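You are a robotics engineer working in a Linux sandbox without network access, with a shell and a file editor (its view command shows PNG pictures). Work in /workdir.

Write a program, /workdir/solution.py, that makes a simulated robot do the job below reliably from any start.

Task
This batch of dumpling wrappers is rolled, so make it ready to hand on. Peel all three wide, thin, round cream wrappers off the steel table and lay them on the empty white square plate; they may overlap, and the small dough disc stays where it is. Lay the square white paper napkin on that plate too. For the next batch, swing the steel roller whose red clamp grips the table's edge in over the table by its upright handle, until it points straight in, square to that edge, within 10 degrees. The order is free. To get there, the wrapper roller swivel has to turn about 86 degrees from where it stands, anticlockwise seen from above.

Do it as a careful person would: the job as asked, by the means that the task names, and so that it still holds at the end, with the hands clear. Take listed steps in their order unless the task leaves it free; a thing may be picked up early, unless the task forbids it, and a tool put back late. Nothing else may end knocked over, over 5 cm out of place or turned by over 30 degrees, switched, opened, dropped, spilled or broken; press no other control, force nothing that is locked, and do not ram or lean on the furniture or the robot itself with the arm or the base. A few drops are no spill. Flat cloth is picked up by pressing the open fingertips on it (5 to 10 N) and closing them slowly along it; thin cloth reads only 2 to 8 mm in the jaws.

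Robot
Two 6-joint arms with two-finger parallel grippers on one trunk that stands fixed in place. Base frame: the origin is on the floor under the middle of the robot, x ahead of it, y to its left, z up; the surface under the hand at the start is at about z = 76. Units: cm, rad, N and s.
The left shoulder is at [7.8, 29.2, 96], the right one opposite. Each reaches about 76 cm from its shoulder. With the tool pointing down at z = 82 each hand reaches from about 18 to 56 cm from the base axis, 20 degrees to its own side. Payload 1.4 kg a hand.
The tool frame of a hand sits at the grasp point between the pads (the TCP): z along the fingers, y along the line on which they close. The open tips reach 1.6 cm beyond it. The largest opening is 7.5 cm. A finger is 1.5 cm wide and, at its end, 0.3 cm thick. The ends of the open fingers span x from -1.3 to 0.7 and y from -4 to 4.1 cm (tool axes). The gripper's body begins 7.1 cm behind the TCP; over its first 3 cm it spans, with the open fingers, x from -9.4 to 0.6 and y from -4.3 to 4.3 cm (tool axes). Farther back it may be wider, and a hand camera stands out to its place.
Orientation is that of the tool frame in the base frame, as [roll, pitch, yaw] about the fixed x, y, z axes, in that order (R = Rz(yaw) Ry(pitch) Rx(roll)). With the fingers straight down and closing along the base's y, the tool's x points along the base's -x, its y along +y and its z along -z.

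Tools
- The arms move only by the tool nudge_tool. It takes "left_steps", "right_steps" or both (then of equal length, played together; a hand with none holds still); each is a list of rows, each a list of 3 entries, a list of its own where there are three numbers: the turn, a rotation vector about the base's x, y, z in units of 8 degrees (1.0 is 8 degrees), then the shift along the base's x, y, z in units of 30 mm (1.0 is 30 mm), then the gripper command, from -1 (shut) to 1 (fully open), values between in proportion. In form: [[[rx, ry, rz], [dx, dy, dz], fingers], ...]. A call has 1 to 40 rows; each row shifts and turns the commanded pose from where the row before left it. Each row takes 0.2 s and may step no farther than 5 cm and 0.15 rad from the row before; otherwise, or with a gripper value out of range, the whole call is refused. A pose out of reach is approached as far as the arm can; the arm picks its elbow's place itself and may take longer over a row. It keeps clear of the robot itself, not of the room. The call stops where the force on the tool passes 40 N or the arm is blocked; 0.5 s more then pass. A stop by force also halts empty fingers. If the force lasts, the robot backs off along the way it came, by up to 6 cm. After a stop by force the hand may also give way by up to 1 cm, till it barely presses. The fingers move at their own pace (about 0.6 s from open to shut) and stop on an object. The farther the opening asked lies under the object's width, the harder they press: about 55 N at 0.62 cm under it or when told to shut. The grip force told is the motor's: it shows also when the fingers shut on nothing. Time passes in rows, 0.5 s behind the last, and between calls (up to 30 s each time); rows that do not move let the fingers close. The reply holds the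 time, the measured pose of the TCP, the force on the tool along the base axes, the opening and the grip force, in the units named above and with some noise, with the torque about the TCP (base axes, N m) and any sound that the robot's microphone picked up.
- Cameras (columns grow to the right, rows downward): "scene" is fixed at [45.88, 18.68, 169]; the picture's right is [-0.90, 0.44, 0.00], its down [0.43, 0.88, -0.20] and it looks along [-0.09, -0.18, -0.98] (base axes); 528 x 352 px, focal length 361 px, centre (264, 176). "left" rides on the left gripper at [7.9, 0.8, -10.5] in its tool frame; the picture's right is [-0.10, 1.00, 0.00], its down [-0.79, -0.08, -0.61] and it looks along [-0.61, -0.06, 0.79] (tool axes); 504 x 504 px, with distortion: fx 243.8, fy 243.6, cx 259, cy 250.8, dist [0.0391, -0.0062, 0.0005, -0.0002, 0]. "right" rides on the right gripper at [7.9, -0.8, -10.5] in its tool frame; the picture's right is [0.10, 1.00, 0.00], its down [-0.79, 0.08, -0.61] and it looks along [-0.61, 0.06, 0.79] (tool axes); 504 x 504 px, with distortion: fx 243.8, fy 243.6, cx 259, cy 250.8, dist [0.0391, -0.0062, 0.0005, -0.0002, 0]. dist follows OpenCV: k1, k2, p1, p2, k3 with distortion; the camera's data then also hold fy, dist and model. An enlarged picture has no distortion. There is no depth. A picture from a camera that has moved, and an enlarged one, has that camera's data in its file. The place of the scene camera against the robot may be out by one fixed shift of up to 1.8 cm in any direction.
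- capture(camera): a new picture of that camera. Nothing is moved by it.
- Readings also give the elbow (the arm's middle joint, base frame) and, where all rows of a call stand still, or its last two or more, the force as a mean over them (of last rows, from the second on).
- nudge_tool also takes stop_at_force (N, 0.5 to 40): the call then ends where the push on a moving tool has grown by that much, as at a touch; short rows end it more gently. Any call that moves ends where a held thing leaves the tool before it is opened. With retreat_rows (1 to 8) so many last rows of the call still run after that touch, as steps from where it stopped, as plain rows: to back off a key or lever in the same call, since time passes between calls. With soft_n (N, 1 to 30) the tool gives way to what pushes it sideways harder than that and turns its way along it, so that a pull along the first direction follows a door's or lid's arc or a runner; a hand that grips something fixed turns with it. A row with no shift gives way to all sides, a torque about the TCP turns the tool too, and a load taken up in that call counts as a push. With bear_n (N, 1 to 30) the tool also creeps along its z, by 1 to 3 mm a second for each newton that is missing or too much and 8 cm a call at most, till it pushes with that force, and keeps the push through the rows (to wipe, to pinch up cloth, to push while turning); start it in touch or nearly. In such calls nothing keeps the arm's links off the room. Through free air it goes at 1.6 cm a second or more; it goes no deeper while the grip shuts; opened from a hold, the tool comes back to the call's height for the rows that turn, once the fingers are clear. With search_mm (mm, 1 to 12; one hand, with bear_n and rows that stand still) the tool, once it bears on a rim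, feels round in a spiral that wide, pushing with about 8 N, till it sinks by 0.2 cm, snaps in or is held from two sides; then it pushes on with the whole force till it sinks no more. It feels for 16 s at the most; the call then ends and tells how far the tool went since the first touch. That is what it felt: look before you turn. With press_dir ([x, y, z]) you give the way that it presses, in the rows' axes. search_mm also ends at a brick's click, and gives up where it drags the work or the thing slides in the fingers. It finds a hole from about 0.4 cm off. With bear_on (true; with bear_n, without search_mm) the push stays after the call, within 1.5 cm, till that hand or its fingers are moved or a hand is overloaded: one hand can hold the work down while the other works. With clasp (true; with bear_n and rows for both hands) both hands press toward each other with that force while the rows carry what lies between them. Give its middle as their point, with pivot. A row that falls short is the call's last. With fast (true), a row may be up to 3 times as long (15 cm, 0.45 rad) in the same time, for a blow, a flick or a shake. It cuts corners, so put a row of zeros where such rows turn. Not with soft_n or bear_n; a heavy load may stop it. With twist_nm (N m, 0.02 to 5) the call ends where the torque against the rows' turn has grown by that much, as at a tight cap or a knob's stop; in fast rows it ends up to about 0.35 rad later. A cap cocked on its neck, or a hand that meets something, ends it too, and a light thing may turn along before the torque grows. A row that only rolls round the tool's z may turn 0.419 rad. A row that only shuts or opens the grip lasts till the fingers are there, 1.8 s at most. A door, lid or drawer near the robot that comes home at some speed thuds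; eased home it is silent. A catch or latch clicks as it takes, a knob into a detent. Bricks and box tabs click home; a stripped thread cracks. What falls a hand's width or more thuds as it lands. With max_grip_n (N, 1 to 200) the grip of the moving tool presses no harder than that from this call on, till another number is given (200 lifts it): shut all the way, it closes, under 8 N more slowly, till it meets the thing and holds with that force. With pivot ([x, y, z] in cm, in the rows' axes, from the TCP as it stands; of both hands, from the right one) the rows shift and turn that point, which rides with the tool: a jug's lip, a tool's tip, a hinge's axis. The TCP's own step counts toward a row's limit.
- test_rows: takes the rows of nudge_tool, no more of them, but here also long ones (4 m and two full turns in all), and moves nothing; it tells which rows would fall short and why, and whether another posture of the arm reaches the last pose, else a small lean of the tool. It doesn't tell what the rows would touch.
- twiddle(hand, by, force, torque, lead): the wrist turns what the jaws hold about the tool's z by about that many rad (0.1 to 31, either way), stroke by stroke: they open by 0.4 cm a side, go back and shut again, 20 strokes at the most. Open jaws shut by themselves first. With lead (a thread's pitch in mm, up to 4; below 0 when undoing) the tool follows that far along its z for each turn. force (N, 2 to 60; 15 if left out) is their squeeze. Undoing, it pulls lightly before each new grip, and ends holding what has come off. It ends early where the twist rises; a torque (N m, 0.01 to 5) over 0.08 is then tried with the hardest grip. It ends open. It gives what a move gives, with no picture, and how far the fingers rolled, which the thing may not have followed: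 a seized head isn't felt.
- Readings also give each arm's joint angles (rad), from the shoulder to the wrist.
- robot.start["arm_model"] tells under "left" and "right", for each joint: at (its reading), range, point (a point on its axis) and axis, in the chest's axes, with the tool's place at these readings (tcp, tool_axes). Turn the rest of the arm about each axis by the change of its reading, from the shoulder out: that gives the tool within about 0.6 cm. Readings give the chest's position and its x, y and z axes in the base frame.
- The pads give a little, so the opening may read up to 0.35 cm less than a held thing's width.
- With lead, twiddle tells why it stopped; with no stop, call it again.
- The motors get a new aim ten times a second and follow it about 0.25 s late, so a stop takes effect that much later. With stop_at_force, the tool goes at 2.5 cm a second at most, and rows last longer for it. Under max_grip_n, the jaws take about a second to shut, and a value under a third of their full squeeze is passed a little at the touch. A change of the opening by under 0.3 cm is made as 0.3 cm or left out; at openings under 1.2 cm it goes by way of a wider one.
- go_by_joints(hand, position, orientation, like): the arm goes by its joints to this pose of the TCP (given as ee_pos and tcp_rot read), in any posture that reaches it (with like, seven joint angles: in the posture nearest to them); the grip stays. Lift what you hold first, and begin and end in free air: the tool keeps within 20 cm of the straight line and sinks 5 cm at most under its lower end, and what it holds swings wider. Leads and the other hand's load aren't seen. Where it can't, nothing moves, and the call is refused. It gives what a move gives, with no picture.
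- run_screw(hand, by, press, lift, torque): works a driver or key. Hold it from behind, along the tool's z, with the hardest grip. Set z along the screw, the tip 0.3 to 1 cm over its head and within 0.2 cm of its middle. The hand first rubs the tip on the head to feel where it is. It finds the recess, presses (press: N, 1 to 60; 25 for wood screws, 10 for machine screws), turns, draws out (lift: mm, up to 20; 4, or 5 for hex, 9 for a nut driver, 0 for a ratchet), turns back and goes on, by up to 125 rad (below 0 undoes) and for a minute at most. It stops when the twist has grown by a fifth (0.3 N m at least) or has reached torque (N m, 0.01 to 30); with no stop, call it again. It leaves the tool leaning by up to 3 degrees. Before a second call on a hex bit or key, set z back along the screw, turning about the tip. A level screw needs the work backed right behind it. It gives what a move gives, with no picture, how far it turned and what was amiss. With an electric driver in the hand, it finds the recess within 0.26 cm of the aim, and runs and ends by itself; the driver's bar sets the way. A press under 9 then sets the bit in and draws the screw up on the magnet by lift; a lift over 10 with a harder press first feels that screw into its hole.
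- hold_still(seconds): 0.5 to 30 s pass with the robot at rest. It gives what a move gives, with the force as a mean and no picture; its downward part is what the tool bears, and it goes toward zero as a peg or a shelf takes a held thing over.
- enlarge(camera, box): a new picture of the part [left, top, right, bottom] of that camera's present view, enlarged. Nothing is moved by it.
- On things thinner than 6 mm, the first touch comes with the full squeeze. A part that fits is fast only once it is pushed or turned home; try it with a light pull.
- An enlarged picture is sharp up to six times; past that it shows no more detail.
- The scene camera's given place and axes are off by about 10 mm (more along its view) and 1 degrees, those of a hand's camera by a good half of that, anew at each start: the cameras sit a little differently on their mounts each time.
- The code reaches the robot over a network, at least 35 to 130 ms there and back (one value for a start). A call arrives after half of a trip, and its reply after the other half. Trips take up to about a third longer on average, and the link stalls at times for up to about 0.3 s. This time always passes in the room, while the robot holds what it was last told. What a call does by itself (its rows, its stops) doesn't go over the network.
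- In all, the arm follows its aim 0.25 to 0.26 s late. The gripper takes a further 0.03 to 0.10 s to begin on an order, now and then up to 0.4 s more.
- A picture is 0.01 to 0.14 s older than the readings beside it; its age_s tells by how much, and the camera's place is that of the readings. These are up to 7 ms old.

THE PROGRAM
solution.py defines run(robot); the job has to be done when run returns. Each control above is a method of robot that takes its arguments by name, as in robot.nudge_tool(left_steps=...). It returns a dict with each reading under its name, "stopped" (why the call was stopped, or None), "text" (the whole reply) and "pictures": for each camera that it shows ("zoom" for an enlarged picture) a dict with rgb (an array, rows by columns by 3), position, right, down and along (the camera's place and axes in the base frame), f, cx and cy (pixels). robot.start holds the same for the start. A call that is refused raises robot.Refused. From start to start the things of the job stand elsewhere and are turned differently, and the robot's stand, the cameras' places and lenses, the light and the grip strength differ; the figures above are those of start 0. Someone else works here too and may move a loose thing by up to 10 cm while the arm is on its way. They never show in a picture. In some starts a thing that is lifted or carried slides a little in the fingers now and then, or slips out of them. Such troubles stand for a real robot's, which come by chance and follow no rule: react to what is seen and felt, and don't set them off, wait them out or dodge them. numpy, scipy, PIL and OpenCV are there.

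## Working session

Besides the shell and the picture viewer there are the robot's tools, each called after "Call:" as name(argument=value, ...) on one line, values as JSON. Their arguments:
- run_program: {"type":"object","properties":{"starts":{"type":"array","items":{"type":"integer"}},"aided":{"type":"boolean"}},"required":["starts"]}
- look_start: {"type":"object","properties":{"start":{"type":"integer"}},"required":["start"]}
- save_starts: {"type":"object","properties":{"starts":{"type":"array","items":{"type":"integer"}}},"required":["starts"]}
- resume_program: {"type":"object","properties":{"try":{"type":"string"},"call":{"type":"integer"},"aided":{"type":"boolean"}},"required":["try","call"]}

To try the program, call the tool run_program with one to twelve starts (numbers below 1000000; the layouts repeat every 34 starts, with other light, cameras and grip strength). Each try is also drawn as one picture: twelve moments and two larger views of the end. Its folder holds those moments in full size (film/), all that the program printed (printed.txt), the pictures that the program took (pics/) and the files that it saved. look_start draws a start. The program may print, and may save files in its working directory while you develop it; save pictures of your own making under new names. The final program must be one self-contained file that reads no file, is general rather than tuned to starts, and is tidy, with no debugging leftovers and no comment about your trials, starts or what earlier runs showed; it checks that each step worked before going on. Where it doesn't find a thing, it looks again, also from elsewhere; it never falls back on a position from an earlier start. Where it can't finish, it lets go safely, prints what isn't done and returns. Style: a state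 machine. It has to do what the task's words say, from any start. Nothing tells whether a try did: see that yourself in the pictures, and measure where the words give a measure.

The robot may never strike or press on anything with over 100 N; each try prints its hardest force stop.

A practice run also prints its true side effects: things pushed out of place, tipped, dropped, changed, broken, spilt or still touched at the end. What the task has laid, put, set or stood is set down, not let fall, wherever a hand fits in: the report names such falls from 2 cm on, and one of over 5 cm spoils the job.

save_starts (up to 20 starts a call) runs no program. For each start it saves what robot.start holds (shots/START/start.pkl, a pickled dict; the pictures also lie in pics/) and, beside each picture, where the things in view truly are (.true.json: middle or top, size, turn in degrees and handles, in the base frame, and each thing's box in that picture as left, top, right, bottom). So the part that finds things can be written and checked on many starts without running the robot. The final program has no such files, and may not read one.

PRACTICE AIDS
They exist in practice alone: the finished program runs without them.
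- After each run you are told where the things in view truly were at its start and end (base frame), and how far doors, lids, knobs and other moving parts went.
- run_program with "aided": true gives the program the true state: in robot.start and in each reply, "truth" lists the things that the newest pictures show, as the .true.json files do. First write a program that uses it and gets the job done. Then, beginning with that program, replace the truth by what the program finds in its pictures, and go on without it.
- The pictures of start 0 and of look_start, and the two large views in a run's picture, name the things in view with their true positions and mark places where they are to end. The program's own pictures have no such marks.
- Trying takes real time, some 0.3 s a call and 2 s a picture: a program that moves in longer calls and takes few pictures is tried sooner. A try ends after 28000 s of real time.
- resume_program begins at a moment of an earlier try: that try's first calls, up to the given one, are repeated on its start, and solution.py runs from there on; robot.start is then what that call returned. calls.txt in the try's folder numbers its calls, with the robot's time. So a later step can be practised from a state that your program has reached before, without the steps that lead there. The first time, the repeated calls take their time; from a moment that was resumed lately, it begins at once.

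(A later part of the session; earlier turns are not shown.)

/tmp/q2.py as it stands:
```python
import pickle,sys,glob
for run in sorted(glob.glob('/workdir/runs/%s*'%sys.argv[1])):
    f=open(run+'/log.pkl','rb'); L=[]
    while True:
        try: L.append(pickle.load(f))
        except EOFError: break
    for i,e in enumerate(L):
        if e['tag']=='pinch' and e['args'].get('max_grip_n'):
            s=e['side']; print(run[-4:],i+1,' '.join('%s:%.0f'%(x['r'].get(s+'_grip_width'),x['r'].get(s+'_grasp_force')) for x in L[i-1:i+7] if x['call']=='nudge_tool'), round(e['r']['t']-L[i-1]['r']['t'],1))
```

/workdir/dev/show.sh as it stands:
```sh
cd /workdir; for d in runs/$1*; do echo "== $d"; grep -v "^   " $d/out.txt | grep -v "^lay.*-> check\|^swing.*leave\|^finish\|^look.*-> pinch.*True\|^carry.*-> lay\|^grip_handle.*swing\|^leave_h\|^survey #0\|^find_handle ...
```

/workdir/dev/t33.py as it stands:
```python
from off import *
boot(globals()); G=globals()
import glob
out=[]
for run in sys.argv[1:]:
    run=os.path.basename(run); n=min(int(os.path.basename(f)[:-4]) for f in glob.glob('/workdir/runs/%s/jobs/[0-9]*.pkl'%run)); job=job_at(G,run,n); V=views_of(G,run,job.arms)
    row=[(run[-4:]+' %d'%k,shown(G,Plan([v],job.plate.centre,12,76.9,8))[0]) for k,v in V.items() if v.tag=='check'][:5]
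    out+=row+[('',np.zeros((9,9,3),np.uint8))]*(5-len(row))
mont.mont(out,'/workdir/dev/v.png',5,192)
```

Call:
run_program(starts=[6811,6824,6818,6802,6827])

```text
start 6811: the program ran to its end; ended at 333 s after 175 calls; force stops 0; side effects: none; picture: runs/044_start6811/film.png
truly, at the start (base frame, cm): finished dumpling wrapper middle [59.0, 31.0, 76.1], its own corners [[56.2, 33.9, 76.1], [56.2, 28.3, 76.1], [61.9, 28.0, 76.1], [61.8, 33.7, 76.1]], 100% lying open; plate of wrappers middle [43.7, 14.3, 77.0], turned 84.0 degrees; finished dumpling wrapper middle [47.0, 31.0, 76.1], its own corners [[44.1, 33.9, 76.1], [44.2, 28.2, 76.1], [50.0, 28.0, 76.1], [49.9, 33.9, 76.1]], 100% lying open; finished dumpling wrapper middle [65.0, 19.0, 76.1], its own corners [[62.2, 22.0, 76.1], [61.9, 16.1, 76.1], [68.1, 16.5, 76.1], [68.0, 21.8, 76.1]], 100% lying open; paper napkin middle [65.0, 2.0, 76.1], its own corners [[58.9, 5.5, 76.0], [60.9, -3.7, 76.0], [70.5, -1.9, 76.0], [68.7, 7.4, 76.1]], 100% lying open; wrapper roller swivel middle [37.6, -12.1, 78.1], turned to 0.0 degrees (shut 0.0, open 360.0); wrapper roller middle [39.0, -25.6, 78.0], turned to 0.0 degrees (shut 0.0, open 360.0); wrapper roller handle middle [40.8, -38.0, 81.7], turned to -0.0 degrees (shut 0.0, open 30.0); dough disc middle [45.0, -4.0, 76.5]; dough piece middle [70.2, -17.9, 77.2]; dough piece middle [71.5, -15.3, 77.3]; dough piece middle [75.8, -16.7, 77.1]; dough piece middle [74.9, -11.8, 77.2]; dough piece middle [77.9, -18.8, 77.1]
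truly, at the end (base frame, cm): plate of wrappers middle [43.7, 14.3, 77.0], turned 84.0 degrees; finished dumpling wrapper middle [45.1, 16.3, 77.5], its own corners [[44.2, 19.5, 76.9], [41.6, 15.8, 77.2], [46.5, 12.6, 77.4], [47.8, 17.3, 76.9]], 85% lying open; paper napkin middle [43.4, 13.7, 77.8], its own corners [[39.3, 16.0, 79.6], [38.9, 8.7, 77.2], [48.6, 9.7, 77.1], [46.8, 18.8, 78.9]], 91% lying open; wrapper roller swivel middle [38.1, -11.6, 78.1], turned to 83.2 degrees (shut 0.0, open 360.0)
truly, parts that move: wrapper roller swivel turns from 0 (shut) to 360 (open) degrees: 0 at the start, -2.3 to 83.2 on the way, 83.2 at the end; wrapper roller turns from 0 (shut) to 360 (open) degrees: 0 at the start, -1044.9 to 28.6 on the way, -1044.9 at the end; wrapper roller handle turns from 0 (shut) to 30 (open) degrees: -0 at the start, -0 to -0 on the way, -0 at the end
Done.

start 6824: the program ran to its end; ended at 330 s after 182 calls; force stops 0; side effects: none; picture: runs/044_start6824/film.png
truly, at the start (base frame, cm): finished dumpling wrapper middle [19.8, 70.7, 76.1], its own corners [[15.7, 70.8, 76.1], [19.7, 66.9, 76.1], [23.9, 70.7, 76.1], [19.8, 74.7, 76.1]], 100% lying open; plate of wrappers middle [23.1, 47.6, 77.0], turned 20.0 degrees; finished dumpling wrapper middle [11.3, 62.2, 76.1], its own corners [[7.1, 62.2, 76.1], [11.3, 58.3, 76.1], [15.5, 62.2, 76.1], [11.3, 66.3, 76.1]], 100% lying open; finished dumpling wrapper middle [32.5, 66.5, 76.1], its own corners [[28.4, 66.6, 76.1], [32.4, 62.3, 76.1], [36.5, 66.9, 76.1], [32.6, 70.6, 76.1]], 100% lying open; paper napkin middle [44.5, 54.5, 76.1], its own corners [[37.7, 52.6, 76.0], [45.7, 47.5, 76.0], [51.2, 55.6, 76.0], [43.3, 60.9, 76.1]], 100%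 lying open; wrapper roller swivel middle [35.2, 25.1, 78.1], turned to 0.0 degrees (shut 0.0, open 360.0); dough disc middle [34.6, 36.0, 76.5]; wrapper roller middle [45.7, 16.6, 78.0], turned to 0.0 degrees (shut 0.0, open 360.0); dough piece middle [44.5, 65.6, 77.2]; wrapper roller handle middle [55.8, 9.1, 81.7], turned to -0.0 degrees (shut 0.0, open 30.0); dough piece middle [51.6, 63.0, 77.2]; dough piece middle [54.9, 61.5, 77.2]; dough piece middle [61.4, 46.9, 77.3]; dough piece middle [62.3, 44.1, 77.2]; dough piece middle [61.2, 51.7, 77.2]; dough piece middle [48.5, 69.1, 77.2]
truly, at the end (base frame, cm): plate of wrappers middle [23.1, 47.6, 77.0], turned 20.0 degrees; finished dumpling wrapper middle [21.6, 48.8, 77.7], its own corners [[18.7, 49.1, 78.2], [20.9, 45.4, 77.1], [25.3, 49.2, 77.2], [22.8, 50.5, 77.4]], 75% lying open; paper napkin middle [23.0, 47.6, 77.9], its own corners [[18.5, 43.4, 77.6], [25.4, 41.9, 77.0], [28.8, 50.7, 78.0], [19.7, 52.6, 78.8]], 90% lying open; wrapper roller swivel middle [35.1, 25.8, 78.1], turned to 85.4 degrees (shut 0.0, open 360.0); dough disc middle [34.6, 36.0, 76.5]; wrapper roller middle [44.4, 35.6, 78.0], turned to -1061.8 degrees (shut 0.0, open 360.0); wrapper roller handle middle [52.8, 45.0, 81.7], turned to -0.0 degrees (shut 0.0, open 30.0); dough piece middle [44.5, 65.6, 77.2]; dough piece middle [51.6, 63.0, 77.2]; dough piece middle [48.5, 69.1, 77.2]; dough piece middle [54.9, 61.5, 77.2]; dough piece middle [39.7, 76.3, 77.1]; dough piece middle [52.4, 66.5, 77.2]; dough piece middle [48.1, 72.4, 77.3]; dough piece middle [61.4, 46.9, 77.3]; dough piece middle [55.4, 65.6, 77.2]
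truly, parts that move: wrapper roller swivel turns from 0 (shut) to 360 (open) degrees: 0 at the start, -2.3 to 85.4 on the way, 85.4 at the end; wrapper roller turns from 0 (shut) to 360 (open) degrees: 0 at the start, -1061.8 to 28.4 on the way, -1061.8 at the end; wrapper roller handle turns from 0 (shut) to 30 (open) degrees: -0 at the start, -0 to -0 on the way, -0 at the end
Done.

start 6818: the program ran to its end; ended at 393 s after 221 calls; force stops 0; side effects: none; picture: runs/044_start6818/film.png
truly, at the start (base frame, cm): finished dumpling wrapper middle [19.8, 70.7, 76.1], its own corners [[15.8, 70.8, 76.1], [19.8, 66.8, 76.1], [23.9, 70.7, 76.1], [19.9, 74.7, 76.1]], 100% lying open; plate of wrappers middle [22.9, 49.4, 77.0], turned -139.0 degrees; finished dumpling wrapper middle [11.3, 62.2, 76.1], its own corners [[7.2, 62.2, 76.1], [11.3, 58.3, 76.1], [15.6, 62.2, 76.1], [11.3, 66.3, 76.1]], 100% lying open; finished dumpling wrapper middle [32.5, 66.5, 76.1], its own corners [[28.4, 66.6, 76.1], [32.4, 62.3, 76.1], [36.5, 66.9, 76.1], [32.6, 70.6, 76.1]], 100% lying open; paper napkin middle [44.5, 54.5, 76.1], its own corners [[37.8, 52.6, 76.0], [45.7, 47.5, 76.0], [51.2, 55.6, 76.0], [43.3, 60.9, 76.1]], 100% lying open; wrapper roller swivel middle [35.2, 25.1, 78.1], turned to 0.0 degrees (shut 0.0, open 360.0); dough disc middle [34.6, 36.0, 76.5]; wrapper roller middle [45.7, 16.6, 78.0], turned to 0.0 degrees (shut 0.0, open 360.0); wrapper roller handle middle [55.8, 9.1, 81.7], turned to -0.0 degrees (shut 0.0, open 30.0)
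truly, at the end (base frame, cm): plate of wrappers middle [22.9, 49.4, 77.0], turned -139.0 degrees; paper napkin middle [23.3, 49.3, 78.0], its own corners [[17.9, 45.9, 77.5], [24.8, 43.0, 77.6], [29.5, 51.3, 77.3], [21.2, 54.8, 79.8]], 91% lying open; wrapper roller swivel middle [35.1, 25.8, 78.1], turned to 85.2 degrees (shut 0.0, open 360.0); dough disc middle [34.6, 36.0, 76.5]; wrapper roller middle [44.5, 35.5, 78.0], turned to -1066.1 degrees (shut 0.0, open 360.0); wrapper roller handle middle [52.8, 45.0, 81.7], turned to -0.0 degrees (shut 0.0, open 30.0); dough piece middle [44.5, 65.6, 77.2]; dough piece middle [51.6, 63.0, 77.2]; dough piece middle [48.5, 69.1, 77.2]; dough piece middle [55.0, 61.5, 77.2]; dough piece middle [39.7, 76.3, 77.1]; dough piece middle [52.4, 66.5, 77.2]; dough piece middle [48.2, 72.4, 77.3]; dough piece middle [38.6, 79.2, 77.2]; dough piece middle [61.4, 46.9, 77.3]; dough piece middle [55.4, 65.6, 77.2]
truly, parts that move: wrapper roller swivel turns from 0 (shut) to 360 (open) degrees: 0 at the start, -1.8 to 85.2 on the way, 85.2 at the end; wrapper roller turns from 0 (shut) to 360 (open) degrees: 0 at the start, -1066.1 to 21.9 on the way, -1066.1 at the end; wrapper roller handle turns from 0 (shut) to 30 (open) degrees: -0 at the start, -0 to -0 on the way, -0 at the end
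Done.

start 6802: the program ran to its end; ended at 341 s after 161 calls; force stops 0; side effects: none; picture: runs/044_start6802/film.png
truly, at the start (base frame, cm): finished dumpling wrapper middle [64.0, 31.0, 76.1], its own corners [[61.2, 33.9, 76.1], [61.2, 28.3, 76.1], [66.9, 28.0, 76.1], [66.8, 33.7, 76.1]], 100% lying open; plate of wrappers middle [49.7, 14.9, 77.0], turned -165.0 degrees; finished dumpling wrapper middle [52.0, 31.0, 76.1], its own corners [[49.1, 33.9, 76.1], [49.2, 28.2, 76.1], [55.0, 28.0, 76.1], [54.9, 33.9, 76.1]], 100% lying open; finished dumpling wrapper middle [70.0, 19.0, 76.1], its own corners [[67.2, 22.0, 76.1], [66.9, 16.1, 76.1], [73.1, 16.5, 76.1], [73.0, 21.8, 76.1]], 100% lying open; paper napkin middle [70.0, 2.0, 76.1], its own corners [[63.9, 5.5, 76.0], [65.9, -3.7, 76.0], [75.5, -1.9, 76.0], [73.7, 7.4, 76.1]], 100% lying open; wrapper roller swivel middle [42.6, -12.1, 78.1], turned to 0.0 degrees (shut 0.0, open 360.0); wrapper roller middle [44.0, -25.6, 78.0], turned to 0.0 degrees (shut 0.0, open 360.0); dough disc middle [50.0, -4.0, 76.5]; wrapper roller handle middle [45.8, -38.0, 81.7], turned to -0.0 degrees (shut 0.0, open 30.0)
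truly, at the end (base frame, cm): finished dumpling wrapper middle [49.4, 15.7, 77.2], its own corners [[49.6, 19.0, 76.9], [45.7, 15.8, 77.0], [49.7, 11.8, 77.0], [53.2, 15.9, 77.1]], 97% lying open; plate of wrappers middle [49.7, 14.9, 77.0], turned -165.0 degrees; finished dumpling wrapper middle [49.7, 15.6, 77.5], its own corners [[48.1, 19.3, 77.8], [46.3, 14.0, 77.1], [51.6, 11.9, 77.1], [53.0, 17.3, 77.2]], 100% lying open; finished dumpling wrapper middle [48.5, 13.9, 76.9], its own corners [[47.8, 17.9, 76.9], [44.5, 13.1, 76.9], [50.1, 10.4, 76.9], [52.3, 15.0, 76.9]], 99% lying open; paper napkin middle [49.0, 14.5, 77.9], its own corners [[43.9, 17.0, 79.2], [44.2, 10.2, 77.3], [51.5, 11.0, 76.8], [52.2, 19.6, 77.9]], 82% lying open; wrapper roller swivel middle [43.1, -11.6, 78.1], turned to 85.8 degrees (shut 0.0, open 360.0)
truly, parts that move: wrapper roller swivel turns from 0 (shut) to 360 (open) degrees: 0 at the start, -1.5 to 85.8 on the way, 85.8 at the end; wrapper roller turns from 0 (shut) to 360 (open) degrees: 0 at the start, -1079.6 to 20 on the way, -1079.6 at the end; wrapper roller handle turns from 0 (shut) to 30 (open) degrees: -0 at the start, -0 to -0 on the way, -0 at the end
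Done.

start 6827: the program ran to its end; ended at 314 s after 167 calls; force stops 0; side effects: none; picture: runs/044_start6827/film.png
truly, at the start (base frame, cm): finished dumpling wrapper middle [23.3, 60.1, 76.1], its own corners [[19.3, 60.2, 76.1], [23.3, 56.2, 76.1], [27.5, 60.0, 76.1], [23.4, 64.1, 76.1]], 100% lying open; plate of wrappers middle [26.6, 33.4, 77.0], turned 139.0 degrees; finished dumpling wrapper middle [14.8, 51.6, 76.1], its own corners [[10.7, 51.6, 76.1], [14.8, 47.7, 76.1], [19.1, 51.6, 76.1], [14.8, 55.7, 76.1]], 100% lying open; finished dumpling wrapper middle [36.1, 55.9, 76.1], its own corners [[32.0, 56.0, 76.1], [35.9, 51.7, 76.1], [40.0, 56.3, 76.1], [36.2, 60.0, 76.1]], 100% lying open; paper napkin middle [48.1, 43.9, 76.1], its own corners [[41.3, 42.0, 76.0], [49.2, 36.9, 76.0], [54.7, 45.0, 76.0], [46.9, 50.3, 76.1]], 100% lying open; wrapper roller swivel middle [38.7, 14.5, 78.1], turned to 0.0 degrees (shut 0.0, open 360.0); dough disc middle [38.2, 25.4, 76.5]; wrapper roller middle [49.2, 6.0, 78.0], turned to 0.0 degrees (shut 0.0, open 360.0); dough piece middle [48.0, 55.0, 77.2]; wrapper roller handle middle [59.3, -1.5, 81.7], turned to -0.0 degrees (shut 0.0, open 30.0); dough piece middle [43.3, 65.7, 77.1]; dough piece middle [42.1, 68.6, 77.2]; dough piece middle [58.5, 50.9, 77.2]; dough piece middle [51.7, 61.8, 77.3]; dough piece middle [45.9, 67.2, 77.2]; dough piece middle [54.4, 62.9, 77.1]
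truly, at the end (base frame, cm): finished dumpling wrapper middle [26.2, 34.3, 77.1], its own corners [[24.2, 36.1, 76.9], [23.0, 32.4, 77.0], [28.6, 31.3, 77.0], [29.3, 36.9, 77.3]], 95% lying open; plate of wrappers middle [26.6, 33.4, 77.0], turned 139.0 degrees; finished dumpling wrapper middle [26.7, 35.2, 77.7], its own corners [[24.6, 37.1, 77.1], [23.9, 32.9, 77.2], [29.7, 33.0, 77.2], [29.3, 36.7, 77.9]], 81% lying open; finished dumpling wrapper middle [26.6, 32.4, 76.9], its own corners [[23.8, 34.5, 76.9], [23.6, 29.6, 76.9], [29.8, 30.3, 76.9], [29.3, 35.5, 77.1]], 100% lying open; paper napkin middle [28.8, 33.4, 78.0], its own corners [[23.6, 33.3, 78.9], [28.0, 26.9, 77.1], [35.3, 33.3, 77.6], [28.4, 39.4, 79.1]], 90% lying open; wrapper roller swivel middle [38.7, 15.2, 78.1], turned to 84.1 degrees (shut 0.0, open 360.0); dough piece middle [48.0, 55.0, 77.2]; dough disc middle [38.2, 25.4, 76.5]; dough piece middle [43.3, 65.7, 77.1]; dough piece middle [42.1, 68.6, 77.2]; dough piece middle [52.0, 58.5, 77.2]; dough piece middle [45.9, 67.2, 77.2]; dough piece middle [55.2, 52.4, 77.2]; wrapper roller middle [48.2, 24.7, 78.0], turned to -1057.5 degrees (shut 0.0, open 360.0); wrapper roller handle middle [56.7, 34.0, 81.7], turned to -0.0 degrees (shut 0.0, open 30.0); dough piece middle [51.7, 61.8, 77.3]
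truly, parts that move: wrapper roller swivel turns from 0 (shut) to 360 (open) degrees: 0 at the start, -1.4 to 84.1 on the way, 84.1 at the end; wrapper roller turns from 0 (shut) to 360 (open) degrees: 0 at the start, -1057.5 to 17.3 on the way, -1057.5 at the end; wrapper roller handle turns from 0 (shut) to 30 (open) degrees: -0 at the start, -0 to -0 on the way, -0 at the end
Done.
```

```bash
cd /workdir/dev; sh show.sh 044 | grep -v "^check.*laid \[[123]\] at"; python3 /tmp/q2.py 044; python3 t33.py ../runs/044*
```

```text
== runs/044_start6802
pinch #38 t99 l >carry w 0.29 level -0.16
pinch #65 t153 l >carry w 0.25 level 0.27
pinch #92 t202 l >carry w 0.14 level 0.29
pinch #129 t258 l >carry w 0.14 level 0.29
check #142 t292 l >choose load [2, 76] laid [3, 1] at [50.2 15.3]
find_handle #157 t336 r >choose roller 3.1
== runs/044_start6811
pinch #39 t94 l >carry w 0.27 level -0.30
pinch #66 t142 l >carry w 0.27 level -0.59
pinch #93 t195 l >choose w MISS level 0.06
pinch #113 t224 l >carry w 0.27 level -0.55
pinch #144 t265 l >carry w 0.16 level -0.55
check #157 t285 l >choose load [5, 84] laid [3, 1] at [43.5 13.7]
find_handle #171 t327 r >choose roller -0.1
== runs/044_start6818
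pinch #40 t94 l >carry w 0.26 level 0.99
pinch #67 t150 l >choose w MISS level 1.15
pinch #89 t186 l >carry w 0.33 level 1.23
pinch #118 t228 l >choose w MISS level 1.07
pinch #138 t263 l >choose w MISS level 1.14
pinch #160 t292 l >carry w 0.17 level 1.28
pinch #191 t332 l >carry w 0.17 level 1.28
check #204 t350 l >choose load [2, 88] laid [3, 1] at [23.3 50.5]
find_handle #217 t390 l >choose roller 1.9
== runs/044_start6824
pinch #41 t96 l >carry w 0.27 level 1.19
pinch #70 t145 l >carry w 0.29 level 1.67
pinch #97 t191 l >choose w MISS level 1.54
look #113 t194 l >choose wrapper [14. 63.52] tilt 20
pinch #119 t226 l >carry w 0.29 level 1.62
pinch #152 t268 l >carry w 0.15 level 1.62
check #165 t287 l >choose load [2, 88] laid [3, 1] at [23.5 48.8]
find_handle #178 t327 l >choose roller 1.7
== runs/044_start6827
pinch #41 t110 l >carry w 0.27 level 0.72
pinch #72 t158 l >carry w 0.27 level 1.06
pinch #99 t201 l >carry w 0.19 level 1.50
pinch #136 t250 l >carry w 0.15 level 1.50
check #149 t269 l >choose load [17, 75] laid [3, 1] at [29.1 34.1]
find_handle #163 t309 l >choose roller 1.6
6802 51 1.44:0 0.29:59 0.29:59 0.29:60 0.25:59 0.25:58 0.25:59 1.7
6802 78 1.44:0 0.25:60 0.25:59 0.25:58 0.25:59 0.25:59 0.25:59 1.5
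6802 105 1.4:1 0.14:59 0.14:59 0.14:59 0.14:58 0.14:59 0.14:59 1.4
6802 134 1.51:0 0.14:59 0.14:59 0.14:59 0.14:59 0.14:59 0.14:58 1.6
6811 52 1.43:0 0.27:57 0.27:57 0.27:57 0.27:57 0.27:57 0.27:57 1.4
6811 79 1.43:0 0.27:57 0.27:57 0.27:57 0.24:57 0.24:57 0.24:57 1.7
6811 106 1.43:0 0.0:37 0.0:37 3.81:0 3.81:0 7.51:0 7.51:0 1.6
6811 126 1.4:0 0.27:57 0.27:57 0.27:57 0.27:57 0.27:57 0.27:57 1.6
6811 149 1.43:0 0.16:57 0.16:57 0.16:57 0.16:57 0.16:57 0.16:57 1.7
6818 53 1.42:0 0.26:59 0.26:59 0.26:59 0.26:59 0.26:59 0.26:59 1.5
6818 80 1.45:1 0.63:7 0.66:0 0.0:57 0.0:57 3.8:0 3.8:0 7.49:0 5.9
6818 82 0.66:0 0.0:57 0.0:57 3.8:0 3.8:0 7.49:0 7.49:0 1.3
6818 102 1.42:0 0.4:21 0.49:1 0.33:59 0.33:59 0.33:59 0.33:59 6.0
6818 104 0.49:1 0.33:59 0.33:59 0.33:59 0.33:59 0.33:59 0.33:60 1.3
6818 131 1.45:0 0.0:38 0.0:38 3.8:0 3.8:0 7.49:0 7.49:0 1.5
6818 151 1.42:1 0.56:7 0.63:3 0.0:44 0.0:43 4.39:0 4.39:0 7.49:0 6.0
6818 153 0.63:3 0.0:44 0.0:43 4.39:0 4.39:0 7.49:0 7.49:0 1.3
6818 173 1.32:1 0.17:60 0.17:59 0.17:59 0.17:59 0.17:60 0.17:59 1.4
6818 196 1.32:0 0.17:59 0.17:59 0.17:59 0.17:59 0.17:59 0.17:59 1.3
6824 54 1.34:1 0.27:55 0.27:55 0.27:56 0.27:55 0.27:55 0.27:55 1.6
6824 83 1.44:0 0.31:55 0.31:55 0.29:55 0.27:55 0.27:54 0.27:55 1.6
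6824 110 1.44:1 0.0:38 0.0:38 3.79:0 3.79:0 7.5:0 7.5:0 1.4
6824 132 1.61:1 0.41:8 0.48:1 0.29:55 0.29:54 0.29:54 0.27:54 6.0
6824 134 0.48:1 0.29:55 0.29:54 0.29:54 0.27:54 0.28:55 0.28:55 1.4
6824 157 1.48:0 0.15:55 0.15:55 0.15:55 0.14:55 0.14:55 0.14:54 1.8
6827 54 1.31:1 0.34:6 0.49:1 0.27:52 0.27:52 0.27:52 0.27:52 6.1
6827 56 0.49:1 0.27:52 0.27:52 0.27:52 0.27:52 0.27:52 0.27:52 1.4
6827 85 1.36:0 0.27:52 0.27:52 0.27:52 0.27:51 0.27:52 0.27:52 1.4
6827 112 1.38:1 0.26:52 0.19:52 0.19:53 0.19:52 0.19:52 0.19:52 1.4
6827 141 1.51:0 0.15:52 0.15:52 0.15:52 0.15:52 0.15:52 0.15:52 1.6
```

View /workdir/dev/v.png

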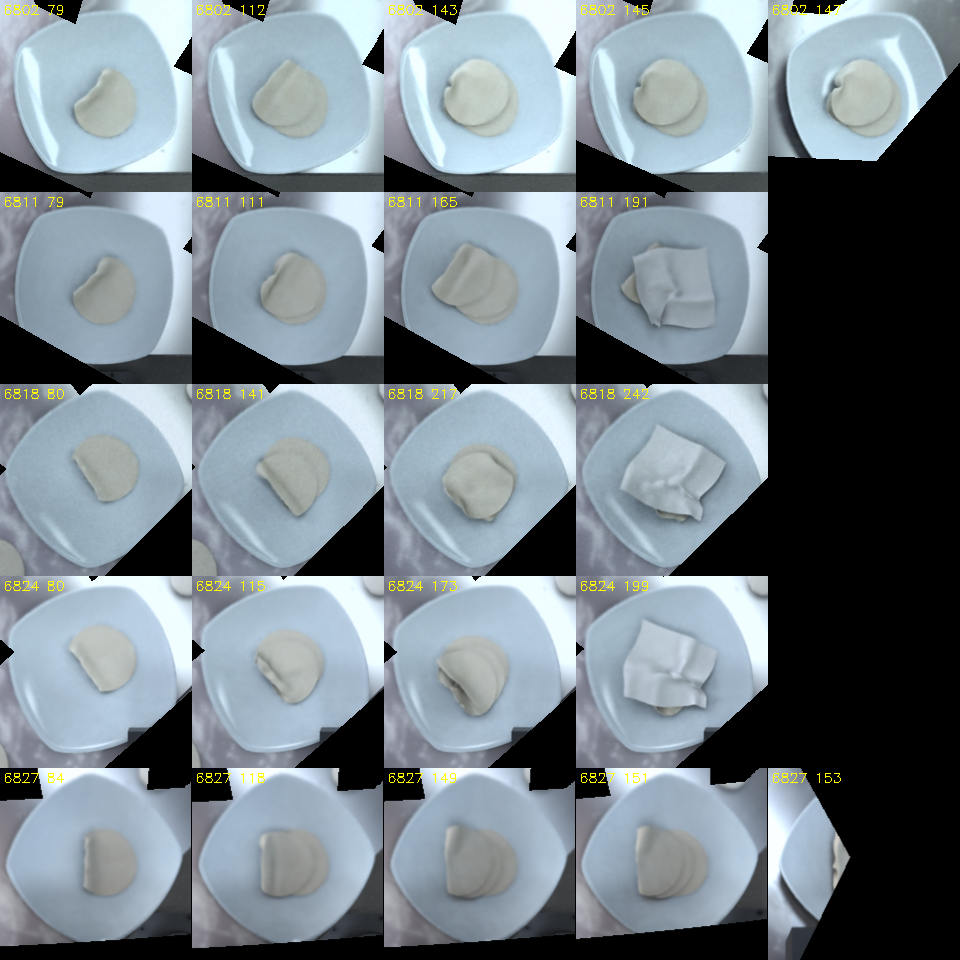

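```bash
cd /workdir; ls dev; cat dev/build.sh; wc -l dev/p_*.py
```

```text
build.sh
cal2.pkl
calib.pkl
common.py
crop.py
data.py
e1.py
e2.py
e3.py
e4.py
e5.py
e6.py
e7.py
e8.py
e9.py
ed.py
h.png
head0.py
kin.py
left_med.png
lib0.py
m0.png
m18.png
m27.png
m9.png
mock.py
mont.py
off.py
p_job.py
p_job_v1.py
p_job_v2.py
p_job_v3.py
p_map.py
p_map_v1.py
p_motion.py
p_motion_v1.py
p_roller.py
p_view.py
plot.py
rec.py
right_med.png
runmock.py
show.sh
t1.py
t10.py
t11.py
t12.py
t13.py
t14.py
t15.py
t16.py
t17.py
t18.py
t19.py
t2.py
t20.py
t21.py
t22.py
t23.py
t24.py
t25.py
t26.py
t27.py
t28.py
t29.py
t3.py
t30.py
t31.py
t32.py
t33.py
t34.py
t35.py
t36.py
t37.py
t38.py
t39.py
t4.py
t40.py
t41.py
t5.pkl
t5.py
t6.py
t7.py
t8.py
t9.py
v.png
vis0.py
vis1.py
x1.py
x10.py
x2.py
x3.py
x4.py
x5.py
x6.py
x7.py
x8.py
x9.py
cd /workdir/dev; cat head0.py p_motion.py p_view.py p_map.py p_roller.py p_job.py > ../solution.py
if [ "$1" = dev ]; then cat rec.py $2 >> ../solution.py; fi
python3 -c "import ast;ast.parse(open('/workdir/solution.py').read())"
   495 dev/p_job.py
   374 dev/p_job_v1.py
   451 dev/p_job_v2.py
   493 dev/p_job_v3.py
   217 dev/p_map.py
   183 dev/p_map_v1.py
   375 dev/p_motion.py
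   226 dev/p_motion_v1.py
    74 dev/p_roller.py
   203 dev/p_view.py
  3091 total
```

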